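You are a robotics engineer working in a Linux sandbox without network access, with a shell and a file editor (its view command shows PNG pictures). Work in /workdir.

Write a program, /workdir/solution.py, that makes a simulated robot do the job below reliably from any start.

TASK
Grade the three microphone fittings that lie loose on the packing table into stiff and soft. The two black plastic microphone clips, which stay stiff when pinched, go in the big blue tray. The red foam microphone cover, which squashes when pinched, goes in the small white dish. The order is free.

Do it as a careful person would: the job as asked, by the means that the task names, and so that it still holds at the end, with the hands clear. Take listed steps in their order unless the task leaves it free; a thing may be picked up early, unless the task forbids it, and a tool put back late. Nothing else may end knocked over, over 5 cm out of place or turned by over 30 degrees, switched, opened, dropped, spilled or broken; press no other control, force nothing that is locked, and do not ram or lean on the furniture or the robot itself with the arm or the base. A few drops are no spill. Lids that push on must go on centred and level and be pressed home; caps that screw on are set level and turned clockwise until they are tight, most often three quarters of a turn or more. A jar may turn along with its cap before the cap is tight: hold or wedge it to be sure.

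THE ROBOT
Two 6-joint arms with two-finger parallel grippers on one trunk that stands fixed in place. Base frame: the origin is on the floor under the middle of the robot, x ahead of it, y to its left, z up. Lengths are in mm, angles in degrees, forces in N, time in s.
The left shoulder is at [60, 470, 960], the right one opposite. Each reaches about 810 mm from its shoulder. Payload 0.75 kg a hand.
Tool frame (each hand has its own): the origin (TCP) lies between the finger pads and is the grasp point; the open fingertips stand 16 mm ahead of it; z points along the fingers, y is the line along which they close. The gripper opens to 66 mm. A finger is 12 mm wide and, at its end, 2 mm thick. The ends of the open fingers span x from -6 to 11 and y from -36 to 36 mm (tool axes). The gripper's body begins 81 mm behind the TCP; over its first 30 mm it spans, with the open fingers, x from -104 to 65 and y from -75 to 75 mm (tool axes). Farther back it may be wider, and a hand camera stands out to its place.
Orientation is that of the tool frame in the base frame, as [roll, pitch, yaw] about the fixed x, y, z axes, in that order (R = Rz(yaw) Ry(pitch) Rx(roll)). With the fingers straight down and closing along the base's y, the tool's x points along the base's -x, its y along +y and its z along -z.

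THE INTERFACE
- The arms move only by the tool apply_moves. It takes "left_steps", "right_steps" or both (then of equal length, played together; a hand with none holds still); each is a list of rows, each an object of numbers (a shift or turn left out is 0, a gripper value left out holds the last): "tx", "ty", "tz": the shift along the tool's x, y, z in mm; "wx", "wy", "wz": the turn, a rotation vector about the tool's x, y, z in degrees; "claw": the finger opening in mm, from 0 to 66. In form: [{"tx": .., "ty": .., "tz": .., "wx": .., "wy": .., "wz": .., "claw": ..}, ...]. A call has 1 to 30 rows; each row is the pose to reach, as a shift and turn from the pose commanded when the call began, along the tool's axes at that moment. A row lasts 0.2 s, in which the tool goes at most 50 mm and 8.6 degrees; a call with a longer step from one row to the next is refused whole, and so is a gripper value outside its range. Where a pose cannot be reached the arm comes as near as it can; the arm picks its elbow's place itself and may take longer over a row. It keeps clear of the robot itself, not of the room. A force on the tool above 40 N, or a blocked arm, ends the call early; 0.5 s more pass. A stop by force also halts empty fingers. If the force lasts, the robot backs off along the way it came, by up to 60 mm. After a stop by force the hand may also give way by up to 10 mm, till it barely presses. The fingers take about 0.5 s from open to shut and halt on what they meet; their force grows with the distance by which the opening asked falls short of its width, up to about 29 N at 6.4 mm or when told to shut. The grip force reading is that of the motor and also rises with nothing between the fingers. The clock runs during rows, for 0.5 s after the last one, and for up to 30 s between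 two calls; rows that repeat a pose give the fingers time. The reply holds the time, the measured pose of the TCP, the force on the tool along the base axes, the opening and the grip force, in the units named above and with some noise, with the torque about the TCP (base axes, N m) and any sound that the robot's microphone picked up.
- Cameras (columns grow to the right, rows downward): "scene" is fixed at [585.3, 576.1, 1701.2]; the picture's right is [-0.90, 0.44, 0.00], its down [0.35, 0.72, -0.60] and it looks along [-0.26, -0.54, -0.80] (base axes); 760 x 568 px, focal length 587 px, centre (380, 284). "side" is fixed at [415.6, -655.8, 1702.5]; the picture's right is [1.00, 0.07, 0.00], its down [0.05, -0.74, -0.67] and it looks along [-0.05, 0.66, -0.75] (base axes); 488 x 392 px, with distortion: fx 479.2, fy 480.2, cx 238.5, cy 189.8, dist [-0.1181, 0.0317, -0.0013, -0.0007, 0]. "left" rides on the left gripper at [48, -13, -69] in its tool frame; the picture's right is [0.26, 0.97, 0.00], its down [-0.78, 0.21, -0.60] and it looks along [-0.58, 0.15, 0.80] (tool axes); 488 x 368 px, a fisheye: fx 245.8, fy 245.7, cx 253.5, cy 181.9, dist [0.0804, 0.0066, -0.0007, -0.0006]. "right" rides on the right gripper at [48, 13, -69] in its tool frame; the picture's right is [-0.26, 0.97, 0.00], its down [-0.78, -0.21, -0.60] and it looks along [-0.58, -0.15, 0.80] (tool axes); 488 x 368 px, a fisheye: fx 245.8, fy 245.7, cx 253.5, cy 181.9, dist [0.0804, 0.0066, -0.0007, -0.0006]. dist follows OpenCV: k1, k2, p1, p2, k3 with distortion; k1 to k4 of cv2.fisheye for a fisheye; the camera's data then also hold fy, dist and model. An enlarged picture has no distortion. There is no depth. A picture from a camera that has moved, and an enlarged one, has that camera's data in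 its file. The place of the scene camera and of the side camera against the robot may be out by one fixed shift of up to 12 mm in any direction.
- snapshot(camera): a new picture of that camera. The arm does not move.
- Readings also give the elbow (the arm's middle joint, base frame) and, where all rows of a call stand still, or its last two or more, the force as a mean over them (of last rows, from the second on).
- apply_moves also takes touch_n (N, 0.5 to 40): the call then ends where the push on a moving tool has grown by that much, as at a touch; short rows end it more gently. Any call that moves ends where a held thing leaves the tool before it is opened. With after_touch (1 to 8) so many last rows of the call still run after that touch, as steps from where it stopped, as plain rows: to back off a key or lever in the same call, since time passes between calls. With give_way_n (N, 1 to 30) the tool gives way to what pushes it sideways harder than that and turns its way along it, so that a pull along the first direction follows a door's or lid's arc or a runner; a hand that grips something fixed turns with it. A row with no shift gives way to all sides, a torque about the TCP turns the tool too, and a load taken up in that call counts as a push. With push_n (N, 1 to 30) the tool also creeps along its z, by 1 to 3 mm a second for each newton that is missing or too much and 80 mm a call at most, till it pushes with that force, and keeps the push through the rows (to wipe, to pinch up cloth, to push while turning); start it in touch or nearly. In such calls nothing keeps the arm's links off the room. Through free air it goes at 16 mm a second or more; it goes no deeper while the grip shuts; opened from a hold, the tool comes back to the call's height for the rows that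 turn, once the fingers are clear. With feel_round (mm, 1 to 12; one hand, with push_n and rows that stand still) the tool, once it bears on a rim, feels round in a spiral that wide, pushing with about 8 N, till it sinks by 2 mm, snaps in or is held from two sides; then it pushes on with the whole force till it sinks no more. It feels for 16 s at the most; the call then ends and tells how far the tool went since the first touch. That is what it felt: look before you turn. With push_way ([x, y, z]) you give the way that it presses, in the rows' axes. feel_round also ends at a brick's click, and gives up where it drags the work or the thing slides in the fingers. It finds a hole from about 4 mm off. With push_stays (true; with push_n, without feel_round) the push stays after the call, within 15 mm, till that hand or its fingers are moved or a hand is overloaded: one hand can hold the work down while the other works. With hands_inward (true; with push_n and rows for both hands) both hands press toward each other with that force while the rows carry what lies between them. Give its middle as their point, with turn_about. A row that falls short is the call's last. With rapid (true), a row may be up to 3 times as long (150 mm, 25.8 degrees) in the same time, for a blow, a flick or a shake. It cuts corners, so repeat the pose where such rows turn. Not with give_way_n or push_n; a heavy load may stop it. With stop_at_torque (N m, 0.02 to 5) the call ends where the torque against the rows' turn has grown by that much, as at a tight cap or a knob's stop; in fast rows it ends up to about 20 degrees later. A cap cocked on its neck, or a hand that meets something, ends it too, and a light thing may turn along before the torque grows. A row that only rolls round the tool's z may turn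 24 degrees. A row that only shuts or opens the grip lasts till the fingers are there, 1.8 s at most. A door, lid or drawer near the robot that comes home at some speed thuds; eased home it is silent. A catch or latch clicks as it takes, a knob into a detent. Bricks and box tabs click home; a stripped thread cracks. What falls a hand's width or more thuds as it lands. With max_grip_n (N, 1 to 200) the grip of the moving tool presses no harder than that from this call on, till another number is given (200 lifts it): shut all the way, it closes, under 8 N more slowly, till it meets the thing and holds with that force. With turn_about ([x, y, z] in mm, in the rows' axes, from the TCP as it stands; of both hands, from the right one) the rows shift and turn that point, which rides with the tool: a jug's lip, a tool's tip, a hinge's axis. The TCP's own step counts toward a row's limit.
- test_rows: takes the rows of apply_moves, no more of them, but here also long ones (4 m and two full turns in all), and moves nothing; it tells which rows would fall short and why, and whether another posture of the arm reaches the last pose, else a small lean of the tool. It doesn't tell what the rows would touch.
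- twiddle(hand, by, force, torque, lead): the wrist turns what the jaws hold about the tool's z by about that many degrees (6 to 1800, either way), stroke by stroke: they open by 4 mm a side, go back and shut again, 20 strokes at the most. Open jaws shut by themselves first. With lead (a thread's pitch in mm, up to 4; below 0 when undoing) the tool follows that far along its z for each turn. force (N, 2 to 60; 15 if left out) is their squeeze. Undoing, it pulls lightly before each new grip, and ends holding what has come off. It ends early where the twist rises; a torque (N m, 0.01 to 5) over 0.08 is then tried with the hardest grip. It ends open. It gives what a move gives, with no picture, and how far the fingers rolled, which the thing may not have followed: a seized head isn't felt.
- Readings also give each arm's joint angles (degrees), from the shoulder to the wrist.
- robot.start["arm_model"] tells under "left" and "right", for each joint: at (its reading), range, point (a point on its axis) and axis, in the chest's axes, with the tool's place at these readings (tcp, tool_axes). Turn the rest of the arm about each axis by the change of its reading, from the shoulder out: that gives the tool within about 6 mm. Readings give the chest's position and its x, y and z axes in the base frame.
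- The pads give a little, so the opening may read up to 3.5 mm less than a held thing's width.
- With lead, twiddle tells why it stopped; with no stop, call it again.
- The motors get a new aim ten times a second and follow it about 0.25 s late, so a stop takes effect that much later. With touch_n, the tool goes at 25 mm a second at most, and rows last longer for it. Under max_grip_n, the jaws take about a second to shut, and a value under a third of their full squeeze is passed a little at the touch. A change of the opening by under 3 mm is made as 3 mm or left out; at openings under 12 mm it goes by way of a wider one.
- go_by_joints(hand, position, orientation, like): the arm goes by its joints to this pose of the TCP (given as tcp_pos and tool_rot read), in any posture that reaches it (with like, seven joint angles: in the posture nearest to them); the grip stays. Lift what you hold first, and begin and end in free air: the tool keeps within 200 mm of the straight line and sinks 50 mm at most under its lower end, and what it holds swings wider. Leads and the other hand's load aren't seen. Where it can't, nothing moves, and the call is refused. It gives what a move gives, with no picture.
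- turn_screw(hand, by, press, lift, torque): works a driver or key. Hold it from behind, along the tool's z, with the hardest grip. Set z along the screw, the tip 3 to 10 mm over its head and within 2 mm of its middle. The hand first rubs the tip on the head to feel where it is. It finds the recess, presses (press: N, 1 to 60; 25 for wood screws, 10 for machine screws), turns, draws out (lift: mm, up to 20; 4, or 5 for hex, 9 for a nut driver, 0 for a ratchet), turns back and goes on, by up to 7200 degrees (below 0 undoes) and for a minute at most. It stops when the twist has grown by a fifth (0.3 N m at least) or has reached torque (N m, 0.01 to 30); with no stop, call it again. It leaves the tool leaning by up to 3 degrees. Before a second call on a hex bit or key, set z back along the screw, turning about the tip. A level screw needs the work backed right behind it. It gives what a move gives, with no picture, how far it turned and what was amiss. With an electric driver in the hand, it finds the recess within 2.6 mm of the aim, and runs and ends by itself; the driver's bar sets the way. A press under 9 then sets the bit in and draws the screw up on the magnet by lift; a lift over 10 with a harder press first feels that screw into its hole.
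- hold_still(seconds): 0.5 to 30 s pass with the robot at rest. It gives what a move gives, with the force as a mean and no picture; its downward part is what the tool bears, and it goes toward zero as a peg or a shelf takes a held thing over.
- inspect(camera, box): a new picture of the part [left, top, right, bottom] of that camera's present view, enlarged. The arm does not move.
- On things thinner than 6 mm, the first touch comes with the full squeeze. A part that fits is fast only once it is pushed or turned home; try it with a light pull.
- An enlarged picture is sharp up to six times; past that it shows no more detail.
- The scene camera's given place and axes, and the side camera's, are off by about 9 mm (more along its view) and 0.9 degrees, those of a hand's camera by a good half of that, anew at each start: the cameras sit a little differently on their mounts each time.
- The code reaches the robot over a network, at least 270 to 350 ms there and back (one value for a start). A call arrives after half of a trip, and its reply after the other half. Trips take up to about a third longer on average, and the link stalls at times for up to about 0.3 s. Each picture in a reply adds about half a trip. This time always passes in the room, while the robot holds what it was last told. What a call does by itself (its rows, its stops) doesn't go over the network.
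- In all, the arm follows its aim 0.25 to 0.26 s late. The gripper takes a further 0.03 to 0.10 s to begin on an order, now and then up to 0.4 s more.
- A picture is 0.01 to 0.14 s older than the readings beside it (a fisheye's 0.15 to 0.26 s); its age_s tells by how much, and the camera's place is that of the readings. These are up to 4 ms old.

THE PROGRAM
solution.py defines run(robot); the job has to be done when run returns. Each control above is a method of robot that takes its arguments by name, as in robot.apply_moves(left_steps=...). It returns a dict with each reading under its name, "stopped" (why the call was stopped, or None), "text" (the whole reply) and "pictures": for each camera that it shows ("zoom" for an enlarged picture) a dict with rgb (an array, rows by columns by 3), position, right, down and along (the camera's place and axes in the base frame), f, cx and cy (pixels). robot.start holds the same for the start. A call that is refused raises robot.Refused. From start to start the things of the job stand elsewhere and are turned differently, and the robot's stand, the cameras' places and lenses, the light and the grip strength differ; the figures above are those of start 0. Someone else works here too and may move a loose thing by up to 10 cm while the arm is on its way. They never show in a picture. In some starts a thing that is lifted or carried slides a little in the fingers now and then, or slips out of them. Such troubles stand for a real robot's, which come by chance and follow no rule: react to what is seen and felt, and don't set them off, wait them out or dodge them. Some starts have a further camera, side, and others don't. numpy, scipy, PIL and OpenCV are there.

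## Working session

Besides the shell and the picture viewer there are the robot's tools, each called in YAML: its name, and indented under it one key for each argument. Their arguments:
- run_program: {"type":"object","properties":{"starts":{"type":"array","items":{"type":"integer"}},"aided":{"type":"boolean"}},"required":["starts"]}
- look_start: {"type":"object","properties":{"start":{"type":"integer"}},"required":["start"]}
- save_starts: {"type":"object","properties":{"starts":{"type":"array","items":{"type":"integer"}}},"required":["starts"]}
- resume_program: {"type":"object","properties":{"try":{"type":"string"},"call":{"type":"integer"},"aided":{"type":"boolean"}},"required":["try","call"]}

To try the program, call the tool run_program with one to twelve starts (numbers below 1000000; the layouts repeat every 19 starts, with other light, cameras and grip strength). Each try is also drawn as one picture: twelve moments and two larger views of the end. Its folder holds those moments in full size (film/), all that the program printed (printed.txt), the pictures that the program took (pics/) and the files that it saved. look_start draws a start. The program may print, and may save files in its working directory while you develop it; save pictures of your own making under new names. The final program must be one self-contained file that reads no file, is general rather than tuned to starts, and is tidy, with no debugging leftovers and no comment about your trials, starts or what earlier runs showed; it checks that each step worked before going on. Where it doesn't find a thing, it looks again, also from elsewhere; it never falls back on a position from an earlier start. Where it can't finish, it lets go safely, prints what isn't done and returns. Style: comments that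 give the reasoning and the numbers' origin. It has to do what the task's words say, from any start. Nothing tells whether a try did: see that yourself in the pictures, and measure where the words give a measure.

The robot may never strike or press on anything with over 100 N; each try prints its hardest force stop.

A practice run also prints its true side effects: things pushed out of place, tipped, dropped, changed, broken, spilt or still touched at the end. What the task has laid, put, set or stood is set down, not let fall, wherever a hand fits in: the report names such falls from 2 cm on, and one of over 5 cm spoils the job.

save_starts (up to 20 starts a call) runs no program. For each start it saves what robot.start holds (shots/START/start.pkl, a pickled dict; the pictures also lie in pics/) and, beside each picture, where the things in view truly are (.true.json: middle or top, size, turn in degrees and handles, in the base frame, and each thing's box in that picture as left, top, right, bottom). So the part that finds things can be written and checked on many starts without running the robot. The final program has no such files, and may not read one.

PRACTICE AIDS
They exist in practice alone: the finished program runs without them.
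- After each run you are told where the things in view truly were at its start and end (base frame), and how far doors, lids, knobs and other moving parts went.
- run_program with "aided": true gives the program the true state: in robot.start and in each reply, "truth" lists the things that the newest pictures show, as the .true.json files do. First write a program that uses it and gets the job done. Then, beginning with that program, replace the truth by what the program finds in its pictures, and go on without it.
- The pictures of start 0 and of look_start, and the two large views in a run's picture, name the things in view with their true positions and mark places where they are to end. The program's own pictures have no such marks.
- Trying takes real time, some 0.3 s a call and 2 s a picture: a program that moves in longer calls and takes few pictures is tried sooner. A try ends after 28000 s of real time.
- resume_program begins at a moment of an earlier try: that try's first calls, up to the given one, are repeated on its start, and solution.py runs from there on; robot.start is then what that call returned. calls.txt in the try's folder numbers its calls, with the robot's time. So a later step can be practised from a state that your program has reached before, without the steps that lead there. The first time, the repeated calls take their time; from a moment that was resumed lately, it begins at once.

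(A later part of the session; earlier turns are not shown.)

View /tmp/a.png

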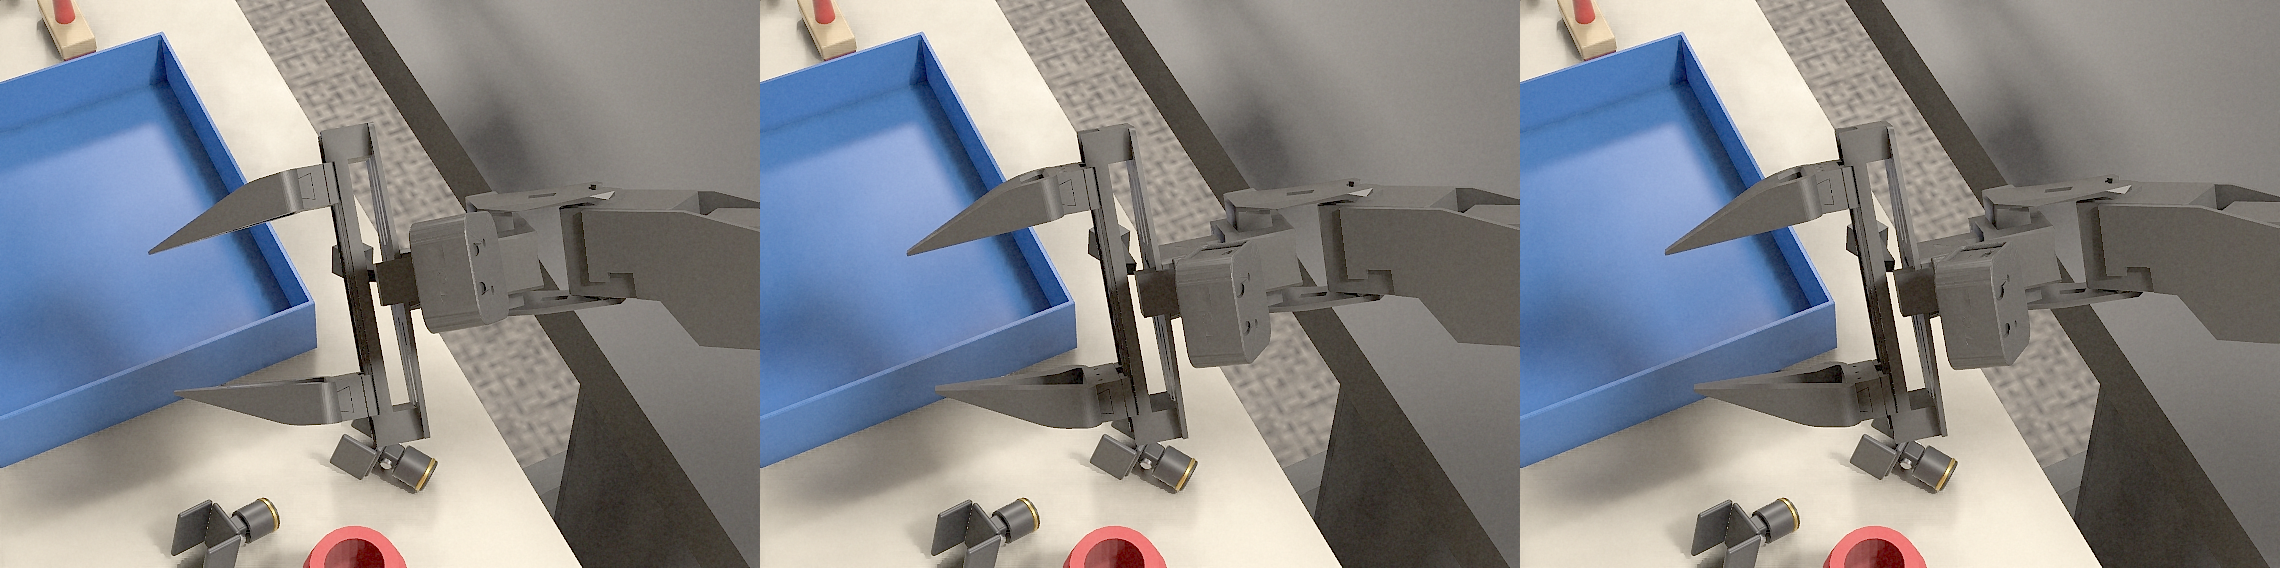

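```bash
mkdir -p /workdir/dev; cd /workdir/dev; cat > geo.py <<'E'
import numpy as np, cv2
from scipy.spatial.transform import Rotation as Rot
from scipy.ndimage import map_coordinates
def rot(v): return Rot.from_rotvec(v,degrees=True).as_matrix()
class View:
    def __init__(s,p):
        s.rgb=p['rgb']; s.C=np.array(p['position'],float)
        U,_,Vt=np.linalg.svd(np.c_[p['right'],p['down'],p['along']]); s.R=U@Vt
        s.f=np.array([p['f'],p.get('fy',p['f'])]); s.c=np.array([p['cx'],p['cy']])-0.5
        s.model=p.get('model'); s.k=p.get('dist')
    def cam(s,P): return (np.asarray(P,float)-s.C)@s.R
    def pix(s,Q):
        Q=np.asarray(Q,float)
        if s.model=='fisheye':
            r=np.hypot(Q[...,0],Q[...,1])+1e-9; t=np.arctan2(r,Q[...,2]); t2=t*t; k=s.k
            xy=Q[...,:2]*(t*(1+t2*(k[0]+t2*(k[1]+t2*(k[2]+t2*k[3]))))/r)[...,None]
        else:
            xy=Q[...,:2]/Q[...,2:]
            if s.model:
                k=s.k;x,y=xy[...,0],xy[...,1];r2=x*x+y*y;g=1+r2*(k[0]+r2*(k[1]+r2*k[4]))
                xy=np.stack([x*g+2*k[2]*x*y+k[3]*(r2+2*x*x),y*g+k[2]*(r2+2*y*y)+2*k[3]*x*y],-1)
        return xy*s.f+s.c
    def project(s,P): return s.pix(s.cam(P))
    def ray(s,uv):
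        xy=(np.asarray(uv,float)-s.c)/s.f
        if s.model=='fisheye':
            r=np.linalg.norm(xy,axis=-1)+1e-9;t=r.copy();k=s.k
            for _ in range(12):
                t2=t*t;t=r/(1+t2*(k[0]+t2*(k[1]+t2*(k[2]+t2*k[3]))))
            return np.concatenate([xy*(np.sin(t)/r)[...,None],np.cos(t)[...,None]],-1)
        Q=np.concatenate([xy,np.ones_like(xy[...,:1])],-1)
        for _ in range(8): Q[...,:2]+=xy-(s.pix(Q)-s.c)/s.f
        return Q/np.linalg.norm(Q,axis=-1,keepdims=True)
def box(x0,x1,y0,y1,z0,z1): return np.array([[x,y,z] for x in(x0,x1) for y in(y0,y1) for z in(z0,z1)],float)
def ring(r,z,n=20):
    a=np.arange(n)*2*np.pi/n; return np.c_[r*np.cos(a),r*np.sin(a),np.full(n,z)]
def outline(parts,eye,step):
    """parts: list of vertex arrays, eye in the same frame -> (part, i, j, t) samples on the silhouette, oriented"""
    mid=np.vstack(parts).mean(0); w=mid-eye; w/=np.linalg.norm(w)
    u=np.cross(w,[.3,.5,.8]);u/=np.linalg.norm(u);B=np.c_[u,np.cross(w,u),w]
    flat=lambda P:(lambda q:q[:,:2]/q[:,2:])((P-eye)@B)
    hulls=[];out=[]
    for V in parts:
        idx=cv2.convexHull(flat(V).astype(np.float32),returnPoints=False)[:,0];hulls.append(idx)
    for k,(V,idx) in enumerate(zip(parts,hulls)):
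        S=[]
        for i,j in zip(idx,np.roll(idx,-1)):
            n=max(1,int(round(np.linalg.norm(V[i]-V[j])/step)))
            S+=[(k,i,j,(m+.5)/n) for m in range(n)]
        S=np.array(S);i,j=S[:,1].astype(int),S[:,2].astype(int)
        q=flat(V[i]+(V[j]-V[i])*S[:,3:]);keep=np.ones(len(S),bool)
        for m,(W,h) in enumerate(zip(parts,hulls)):
            if m==k: continue
            a=flat(W[h]);e=np.roll(a,-1,0)-a;e/=np.linalg.norm(e,axis=1,keepdims=True)+1e-12
            d=e[None,:,0]*(q[:,None,1]-a[None,:,1])-e[None,:,1]*(q[:,None,0]-a[None,:,0])
            keep&=d.min(1)<-0.7/np.linalg.norm(mid-eye)
        out.append(S[keep])
    return np.vstack(out)
def pts(parts,S):
    off=np.cumsum([0]+[len(p) for p in parts]);V=np.vstack(parts)
    o=off[S[:,0].astype(int)];a,b=V[o+S[:,1].astype(int)],V[o+S[:,2].astype(int)]
    return a+(b-a)*S[:,3:],(b-a)/np.linalg.norm(b-a,axis=1,keepdims=True)
def search(field,uv,n,rng,w=1.5):
    s=np.arange(-rng-w,rng+w+.01,.5)
    X=uv[:,None]+n[:,None]*s[None,:,None]
    pr=map_coordinates(field,[X[...,1],X[...,0]],order=1,cval=np.nan)
    k=int(2*w);g=pr[:,:-2*k]-pr[:,2*k:];ss=s[k:-k]
    ok=np.isfinite(g).all(1);g=np.nan_to_num(g)
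    b=np.argmax(g*(1-.3*(ss/rng)**2),1);r=np.arange(len(b))
    W=np.clip(g-.6*g[r,b][:,None],0,None)*(abs(ss[None]-ss[b][:,None])<=2*w)
    return (W*ss).sum(1)/(W.sum(1)+1e-9),g[r,b]*ok
def dark(rgb): return -np.sqrt(rgb.astype(float).max(2)/255)
def red(rgb):
    f=rgb.astype(float);return (f[...,0]-f[...,1])/(f[...,0]+f[...,1]+20)
def blue(rgb):
    f=rgb.astype(float);return (f[...,2]-f[...,0])/(f[...,0]+f[...,2]+20)
E
cat > fitdims.py <<'E'
from geo import *
import pickle
from scipy.optimize import least_squares
L=pickle.load(open('../runs/002_start0/log.pkl','rb'))
Z=[View(r['pictures']['zoom']) for r in L if 'zoom' in r['pictures']]
def clip(d):
    rs,ys,bw,bh,yb0,yb1,pw,ph,sy,sx,sh,tilt=d
    stem=np.vstack([ring(rs,ys,16),ring(rs,30,16)])[:,[0,2,1]]
    P=[stem,box(-bw,bw,yb1,ys,-bh,bh),box(-pw,pw,yb0,yb1,-ph,ph),box(sx,17,-30,sy,-sh,sh),box(-17,-sx,-30,sy,-sh,sh)]
    return [p@rot([-tilt,0,0]).T for p in P]
def foam(d):
    return [np.vstack([ring(r,z) for r,z in zip(d,[0,8,16,24,31,40,50,60,70])])]
def run(model,d0,obs,field,name):
    nd=len(d0);x=np.r_[d0,np.zeros(6*len(obs))]
    def world(x,k,P):
        v,c,yaw=obs[k];e=x[nd+6*k:nd+6*k+6]
        return P@(rot(e[3:])@rot([0,0,yaw])).T+c+e[:3]
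    for k,(v,c,yaw) in enumerate(obs):
        F=field(v.rgb);m=(F>(-.5 if field is dark else .3)).astype(np.float32)
        if field is dark: m=(v.rgb.max(2)<75).astype(np.float32)
        T=np.zeros_like(m)
        for p in model(d0): cv2.fillConvexPoly(T,cv2.convexHull(v.project(world(x,k,p)).astype(np.int32)),1)
        ys,xs=np.nonzero(T);t=T[ys.min():ys.max(),xs.min():xs.max()];t=np.pad(t,8)
        r=cv2.matchTemplate(np.pad(m,100),t-.4,cv2.TM_CCORR);yy,xx=np.mgrid[:r.shape[0],:r.shape[1]]
        dx,dy=xx-100+8-xs.min(),yy-100+8-ys.min();r[np.hypot(dx,dy)>90]=-1e9;i=np.unravel_index(r.argmax(),r.shape)
        x[nd+6*k:nd+6*k+3]=v.R@np.array([dx[i],dy[i],0])*v.cam(c)[2]/v.f[0]
    for rng in (10,8,6,4,3,3):
        data=[]
        for k,(v,c,yaw) in enumerate(obs):
            parts=[world(x,k,p) for p in model(x[:nd])];S=outline(parts,v.C,1.5);P,T=pts(parts,S)
            uv=v.project(P);t=v.project(P+T*.1)-uv;t/=np.linalg.norm(t,axis=1,keepdims=True);n=np.c_[t[:,1],-t[:,0]]
            s,g=search(field(v.rgb),uv,n,rng);ok=g>.08
            data.append((S[ok],(uv+n*s[:,None])[ok],n[ok]))
        def res(x):
            o=[(x[:nd]-d0)/3]
            for k,(S,uv,n) in enumerate(data):
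                v=obs[k][0];P,_=pts([world(x,k,p) for p in model(x[:nd])],S);o.append(((v.project(P)-uv)*n).sum(1))
                o.append(x[nd+6*k:nd+6*k+6]/np.array([3,3,3,.6,.6,.6]))
            return np.concatenate(o)
        r=least_squares(res,x,loss='soft_l1');x=r.x
    print(name,np.round(x[:nd],1),np.median(abs(r.fun)));print(np.round(x[nd:].reshape(-1,6),1))
    ims=[]
    for k,(v,c,yaw) in enumerate(obs):
        im=v.rgb[:,:,::-1].copy();parts=[world(x,k,p) for p in model(x[:nd])];P,_=pts(parts,outline(parts,v.C,1))
        for q in v.project(P): cv2.circle(im,tuple(np.round(q).astype(int)),1,(0,255,0),-1)
        if field is red:
            for rr in (16,23.5):
              for q in v.project(world(x,k,ring(rr,70,60))): cv2.circle(im,tuple(np.round(q).astype(int)),1,(255,255,0),-1)
        ims.append(cv2.resize(im,(600,480)))
    return ims
A=((358,135,878),39);B=((468,144,878),103);F=((420,220,860),-30)
i1=run(clip,np.array([11,9,6,6,-7,-3.5,14,20,-6,13.5,18,15.]),[(Z[0],*A),(Z[1],*B),(Z[3],*A),(Z[4],*B),(Z[7],*B),(Z[8],*A)],dark,'clip')
i2=run(foam,np.array([21,25,29,31.5,32.2,32,30,27,23.5]),[(Z[2],*F),(Z[5],*F),(Z[6],*F)],red,'foam')
i=i1+i2
cv2.imwrite('/tmp/a.png',np.vstack([np.hstack(i[k:k+3]) for k in (0,3,6)]))
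E
python3 fitdims.py
```

```text
clip [10.8  8.7  5.8  6.7 -8.4 -4.5 11.7 19.9 -7.  13.8 18.9 15.2] 0.5128268654232336
[[  9.9  -8.    3.4   0.4  -1.   -0.2]
 [ 12.1 -12.   -4.2   1.3  -6.9   3.6]
 [ -9.6  13.7 -10.    0.1   0.6  -0.7]
 [ -8.6  11.5  -6.2  -0.6   0.5  -0. ]
 [  7.9   9.6  -7.4   4.8  -4.   -0.6]
 [  8.5   8.5  -7.9   3.    0.5  -1.3]]
foam [18.2 26.6 29.  31.9 32.8 32.  31.2 28.3 24.7] 0.3812338891583665
[[13.5 -3.  11.7  0.2 -0.8  0.9]
 [-9.2  2.6  0.4 -1.5  0.2  1.9]
 [ 5.6 11.1 -6.1  3.2  0.3 -0. ]]
```

View /tmp/a.png

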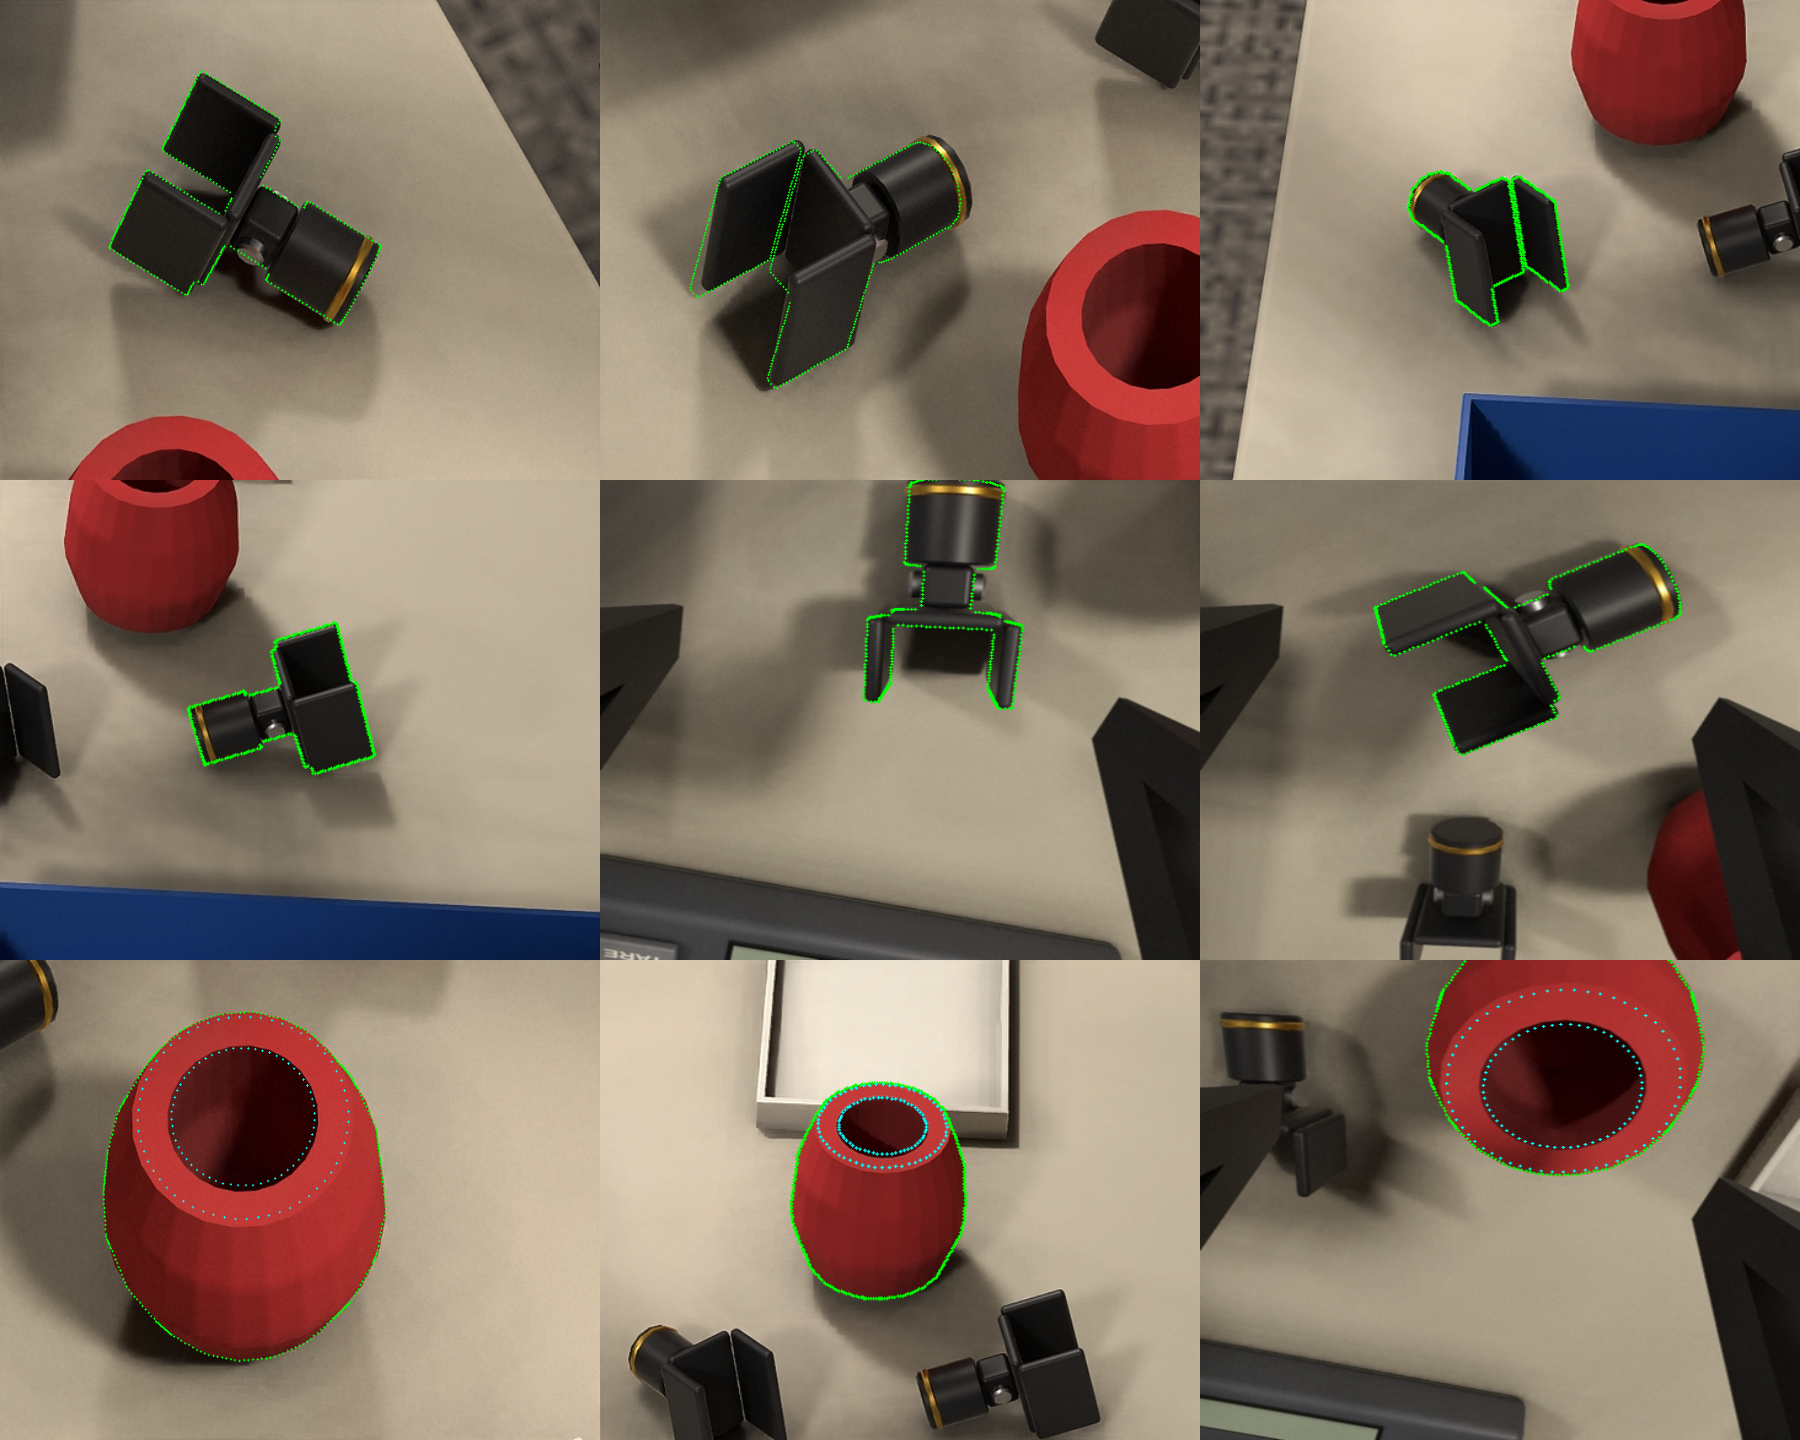

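```bash
cd /workdir/dev; cat > fing.py <<'E'
from geo import *
import pickle
L=pickle.load(open('../runs/003_start0/log.pkl','rb'))
S=[l for l in L if l[0]=='snap']
mx=np.max([l[4]['pictures']['left']['rgb'] for l in S if l[1]=='pose'],0)
g=lambda i:(255*(i[:,:,::-1]/255.)**.5).astype('uint8')
ims=[g(mx)]+[g(l[4]['pictures']['left']['rgb']) for l in S if l[1] in('open35','open8','open0')]
ims=[cv2.resize(i,None,fx=2,fy=2,interpolation=cv2.INTER_CUBIC) for i in ims]
cv2.imwrite('/tmp/a.png',np.vstack([np.hstack(ims[:2]),np.hstack(ims[2:])]))
E
python3 fing.py
```

```text
(no output)
```

View /tmp/a.png

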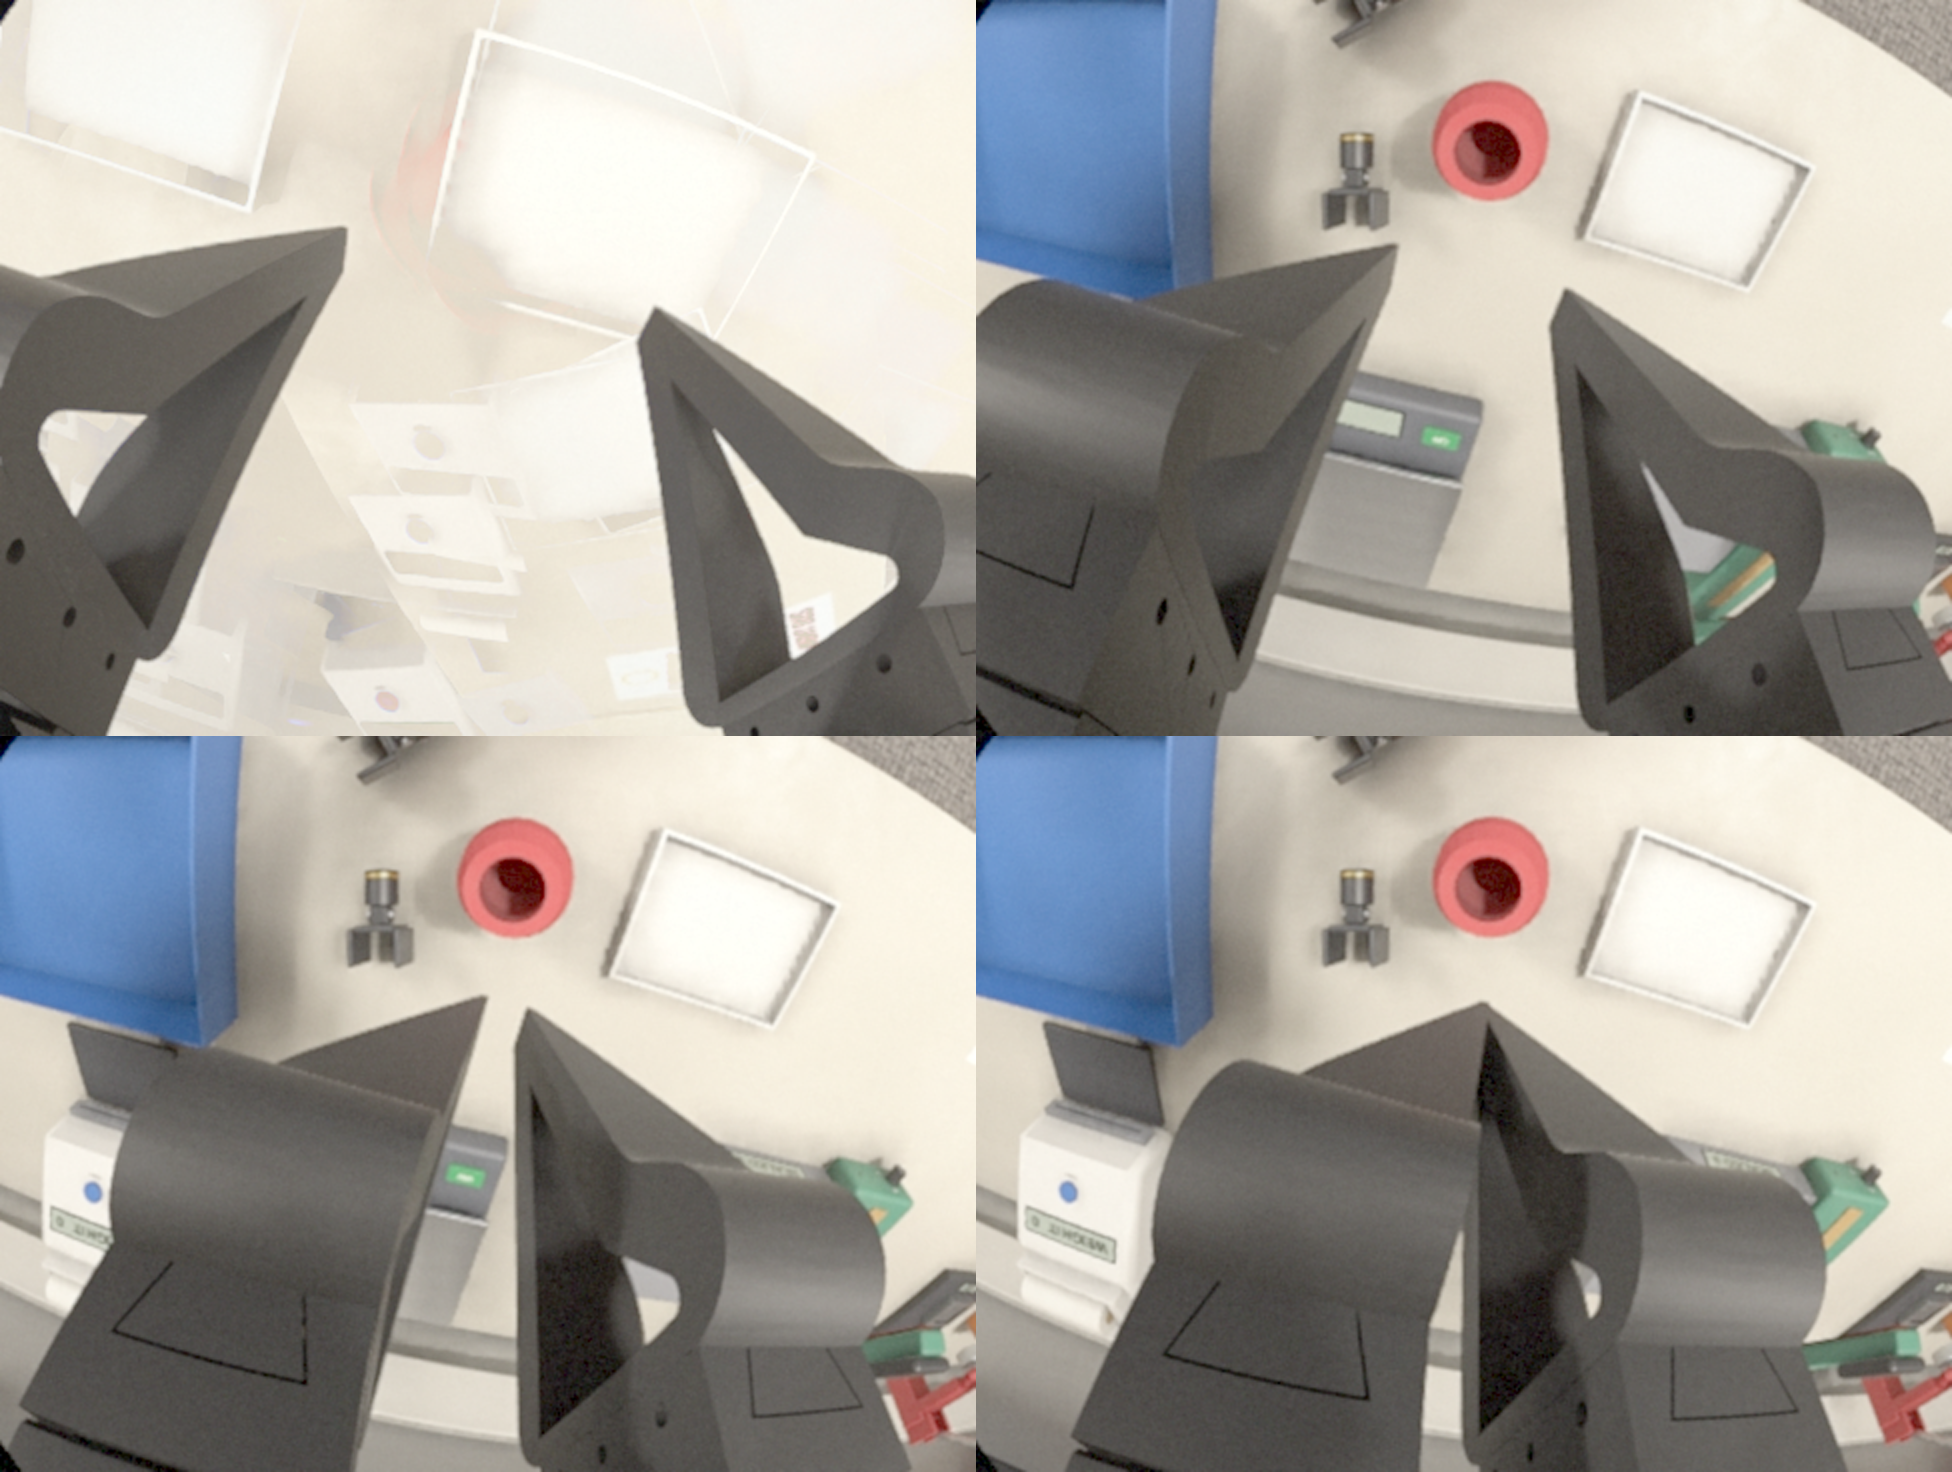

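save_starts:
  starts: [19,20,21,22,23,24,25,26,27,28,29,30,31,32,33,34,35,36,37,38]

```text
shots/19: start.pkl, pics/000_scene.true.json, pics/000_right.true.json, pics/000_left.true.json, pics/000_side.true.json
shots/20: start.pkl, pics/000_scene.true.json, pics/000_right.true.json, pics/000_left.true.json, pics/000_side.true.json
shots/21: start.pkl, pics/000_scene.true.json, pics/000_right.true.json, pics/000_left.true.json, pics/000_side.true.json
shots/22: start.pkl, pics/000_scene.true.json, pics/000_right.true.json, pics/000_left.true.json, pics/000_side.true.json
shots/23: start.pkl, pics/000_scene.true.json, pics/000_right.true.json, pics/000_left.true.json, pics/000_side.true.json
shots/24: start.pkl, pics/000_scene.true.json, pics/000_right.true.json, pics/000_left.true.json, pics/000_side.true.json
shots/25: start.pkl, pics/000_scene.true.json, pics/000_right.true.json, pics/000_left.true.json, pics/000_side.true.json
shots/26: start.pkl, pics/000_scene.true.json, pics/000_right.true.json, pics/000_left.true.json, pics/000_side.true.json
shots/27: start.pkl, pics/000_scene.true.json, pics/000_right.true.json, pics/000_left.true.json, pics/000_side.true.json
shots/28: start.pkl, pics/000_scene.true.json, pics/000_right.true.json, pics/000_left.true.json, pics/000_side.true.json
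shots/29: start.pkl, pics/000_scene.true.json, pics/000_right.true.json, pics/000_left.true.json, pics/000_side.true.json
shots/30: start.pkl, pics/000_scene.true.json, pics/000_right.true.json, pics/000_left.true.json, pics/000_side.true.json
shots/31: start.pkl, pics/000_scene.true.json, pics/000_right.true.json, pics/000_left.true.json, pics/000_side.true.json
shots/32: start.pkl, pics/000_scene.true.json, pics/000_right.true.json, pics/000_left.true.json, pics/000_side.true.json
shots/33: start.pkl, pics/000_scene.true.json, pics/000_right.true.json, pics/000_left.true.json, pics/000_side.true.json
shots/34: start.pkl, pics/000_scene.true.json, pics/000_right.true.json, pics/000_left.true.json, pics/000_side.true.json
shots/35: start.pkl, pics/000_scene.true.json, pics/000_right.true.json, pics/000_left.true.json, pics/000_side.true.json
shots/36: start.pkl, pics/000_scene.true.json, pics/000_right.true.json, pics/000_left.true.json, pics/000_side.true.json
shots/37: start.pkl, pics/000_scene.true.json, pics/000_right.true.json, pics/000_left.true.json, pics/000_side.true.json
shots/38: start.pkl, pics/000_scene.true.json, pics/000_right.true.json, pics/000_left.true.json, pics/000_side.true.json
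```

```bash
cd /workdir/dev; cat > fitfing.py <<'E'
from geo import *
import pickle,copy
from scipy.optimize import least_squares
from scipy.sparse import lil_matrix
def toolview(p,r,h='left'):
    v=View(p);R=Rot.from_euler('xyz',r[h+'_tool_rot'],degrees=True).as_matrix()
    v.C=R.T@(v.C-r[h+'_tcp_pos']);v.R=R.T@v.R;return v
L=pickle.load(open('../runs/003_start0/log.pkl','rb'))
for l in L:
    if l[0]=='snap': v=toolview(l[4]['pictures']['left'],l[5]);print(np.round(v.C,1),end=' ')
obs=[]
for i in range(39):
    s=pickle.load(open(f'../shots/{i}/start.pkl','rb'));obs.append((i,toolview(s['pictures']['left'],s),66))
for l in L:
    if l[0]=='snap' and l[1] in('open50','open35','open20','open8'): obs.append((0,toolview(l[4]['pictures']['left'],l[5]),l[5]['left_finger_gap']))
Rm=Rot.from_matrix([o[1].R for o in obs]).mean().as_matrix();print(np.round(Rm.T,4),np.mean([o[1].C for o in obs[:39]],0))
for o in obs: o[1].C=np.array([48.,-13,-69]);o[1].R=Rm
def fingers(d,gap):
    x0,x1,t0,xa,xb,t1,g,zt=d
    P=np.array([[x,gap/2+g+y,z] for xs,t,z in(((x0,x1),t0,zt),((xa,xb),t1,-24)) for x in xs for y in(0,t)])
    return [P,P*[1,-1,1]]
d0=np.array([-4,4,1.5,-15,20,16,0,16.]);nd=8
x=np.r_[d0,np.zeros(6*39)]
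def cam(x,o):
    v=copy.copy(o[1]);e=x[nd+6*o[0]:nd+6*o[0]+6];v.C=v.C+e[:3];v.R=rot(e[3:])@v.R;return v
def meas(x,o,rng):
    v=cam(x,o);parts=fingers(x[:nd],o[2]);S=outline(parts,v.C,1.);P,T=pts(parts,S);k=P[:,2]>-14;S,P,T=S[k],P[k],T[k]
    uv=v.project(P);t=v.project(P+T*.1)-uv;t/=np.linalg.norm(t,axis=1,keepdims=True);n=np.c_[t[:,1],-t[:,0]]
    s,g=search(dark(v.rgb),uv,n,rng);ok=g>.12
    return S[ok],(uv+n*s[:,None])[ok],n[ok]
# coarse init per start
for o in obs[:39]:
    F=cv2.GaussianBlur((o[1].rgb.max(2)<70).astype(np.float32),(0,0),1.5)
    parts=fingers(d0,66);S=outline(parts,o[1].C,1.5);P,T=pts(parts,S);k=P[:,2]>-14;P,T=P[k],T[k]
    uv=o[1].project(P);t=o[1].project(P+T*.1)-uv;t/=np.linalg.norm(t,axis=1,keepdims=True);n=np.c_[t[:,1],-t[:,0]]
    G=np.mgrid[-14:15:2,-14:15:2,-16:17:2].reshape(3,-1).T.astype(float)
    U=o[1].project(P[None]-G[:,None]);sm=lambda X:map_coordinates(F,[X[...,1],X[...,0]],order=1)
    sc=(sm(U-3*n)-sm(U+3*n)).mean(1);x[nd+6*o[0]:nd+6*o[0]+3]=G[sc.argmax()]
for rng in (10,8,6,4,3,3):
    data=[meas(x,o,rng) for o in obs]
    def res(x):
        out=[(x[:nd]-d0)/np.array([5,5,2,10,10,10,1,.5])]
        for o,(S,uv,n) in zip(obs,data):
            P,_=pts(fingers(x[:nd],o[2]),S);out.append(((cam(x,o).project(P)-uv)*n).sum(1))
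        out.append((x[nd:].reshape(-1,6)/np.array([3,3,3,.3,.3,.3])).ravel())
        return np.concatenate(out)
    m=len(res(x));J=lil_matrix((m,len(x)));J[:,:nd]=1;a=nd
    for o,dd in zip(obs,data): J[a:a+len(dd[0]),nd+6*o[0]:nd+6*o[0]+6]=1;a+=len(dd[0])
    for k in range(6*39): J[a+k,nd+k]=1
    r=least_squares(res,x,loss='soft_l1',jac_sparsity=J,x_scale='jac',max_nfev=30,tr_options=dict(atol=1e-10,btol=1e-10));x=r.x
    print(np.round(x[:nd],2),np.median(abs(r.fun)))
E_=x[nd:].reshape(-1,6);print(np.round(E_.mean(0),2),np.round(E_.std(0),2),np.round(abs(E_).max(0),1));print(np.round(E_[:12],1))
ims=[]
for o in obs[:8]+obs[-4:]:
    v=cam(x,o);im=cv2.resize(v.rgb[:,:,::-1],None,fx=2,fy=2);parts=fingers(x[:nd],o[2]);P,_=pts(parts,outline(parts,v.C,1))
    for q in v.project(P): cv2.circle(im,tuple(np.round(q*2+.5).astype(int)),1,(0,255,0),-1)
    ims.append(im[150:550,200:850])
cv2.imwrite('/tmp/a.png',np.vstack([np.hstack(ims[k:k+3]) for k in (0,3,6,9)]))
E
time python3 fitfing.py
```

```text
[ 45.9 -12.2 -68.9] [ 46.8 -12.3 -68.5] [ 47.1 -12.2 -68.4] [ 47.3 -12.1 -68.4] [ 47.1 -12.3 -68.8] [ 47.1 -12.3 -68.6] [ 47.  -12.1 -68.5] [ 47.2 -12.1 -68.7] [ 47.2 -12.1 -68.7] [ 47.1 -13.  -68.4] [ 47.7 -11.6 -68.5] [ 48.6 -12.2 -68.6] [ 48.8 -13.  -68.4] [ 47.8 -11.7 -68.7] [ 47.  -13.2 -68.4] [ 46.8 -12.4 -68.6] [ 47.1 -11.8 -68.7] [ 46.9 -12.1 -68.4] [ 47.9 -11.8 -68.4] [ 47.8 -11.5 -68.5] [ 48.2 -11.8 -68.5] [ 47.8 -11.7 -68.7] [ 47.1 -12.  -68.6] [ 47.4 -12.1 -68.4] [[ 2.559e-01  9.667e-01 -1.000e-04]
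 [-7.757e-01  2.053e-01 -5.968e-01]
 [-5.769e-01  1.528e-01  8.024e-01]] [ 47.534411   -12.70443233 -68.40668699]
[ -4.1    5.69   1.44 -12.25  16.88  18.79   1.1   22.5 ] 0.18668061624111987
[ -4.35   5.91   1.08 -11.57  16.88  12.84   1.12  19.24] 0.14937647998329273
[ -4.48   5.85   0.97 -11.68  17.04  12.35   1.25  19.13] 0.14281781572029179
[ -4.37   5.92   1.   -11.56  16.99  12.55   1.18  18.95] 0.13404568282930984
[ -4.31   5.96   1.02 -11.52  16.96  12.74   1.16  18.9 ] 0.1307911366399907
[ -4.31   5.97   1.01 -11.54  16.96  12.8    1.16  18.95] 0.1308871635577222
[-0.1   3.34 -1.5   1.35  0.    0.26] [3.95 2.94 5.43 0.68 0.48 0.37] [ 9.1 10.2 10.3  3.7  1.5  1.1]
[[ -0.9   3.5  -7.1   1.4   1.1  -0.5]
 [ -9.1   0.1   7.7   2.2  -0.7   0.7]
 [  6.4   0.5 -10.3   1.9   0.5   0.9]
 [  1.2   3.8  -0.5   1.2  -0.   -0.1]
 [  2.6  -1.6  -3.5   2.1   0.5   0.2]
 [  5.2  -2.6  -9.6   1.8   0.4   0.8]
 [  3.4   1.8  -9.1   1.7   0.2   0.1]
 [  6.3   1.4  -8.    1.    0.5   0.2]
 [  1.8   7.7  -8.4   0.5  -0.1   0.1]
 [  0.4   6.2 -10.    0.3  -0.1   0.1]
 [ -3.5   5.1   3.8   0.6  -0.2   0.2]
 [  1.7   1.1  -6.9   1.5  -0.1   0.6]]
real	0m9.326s
user	0m8.819s
sys	0m0.356s
```

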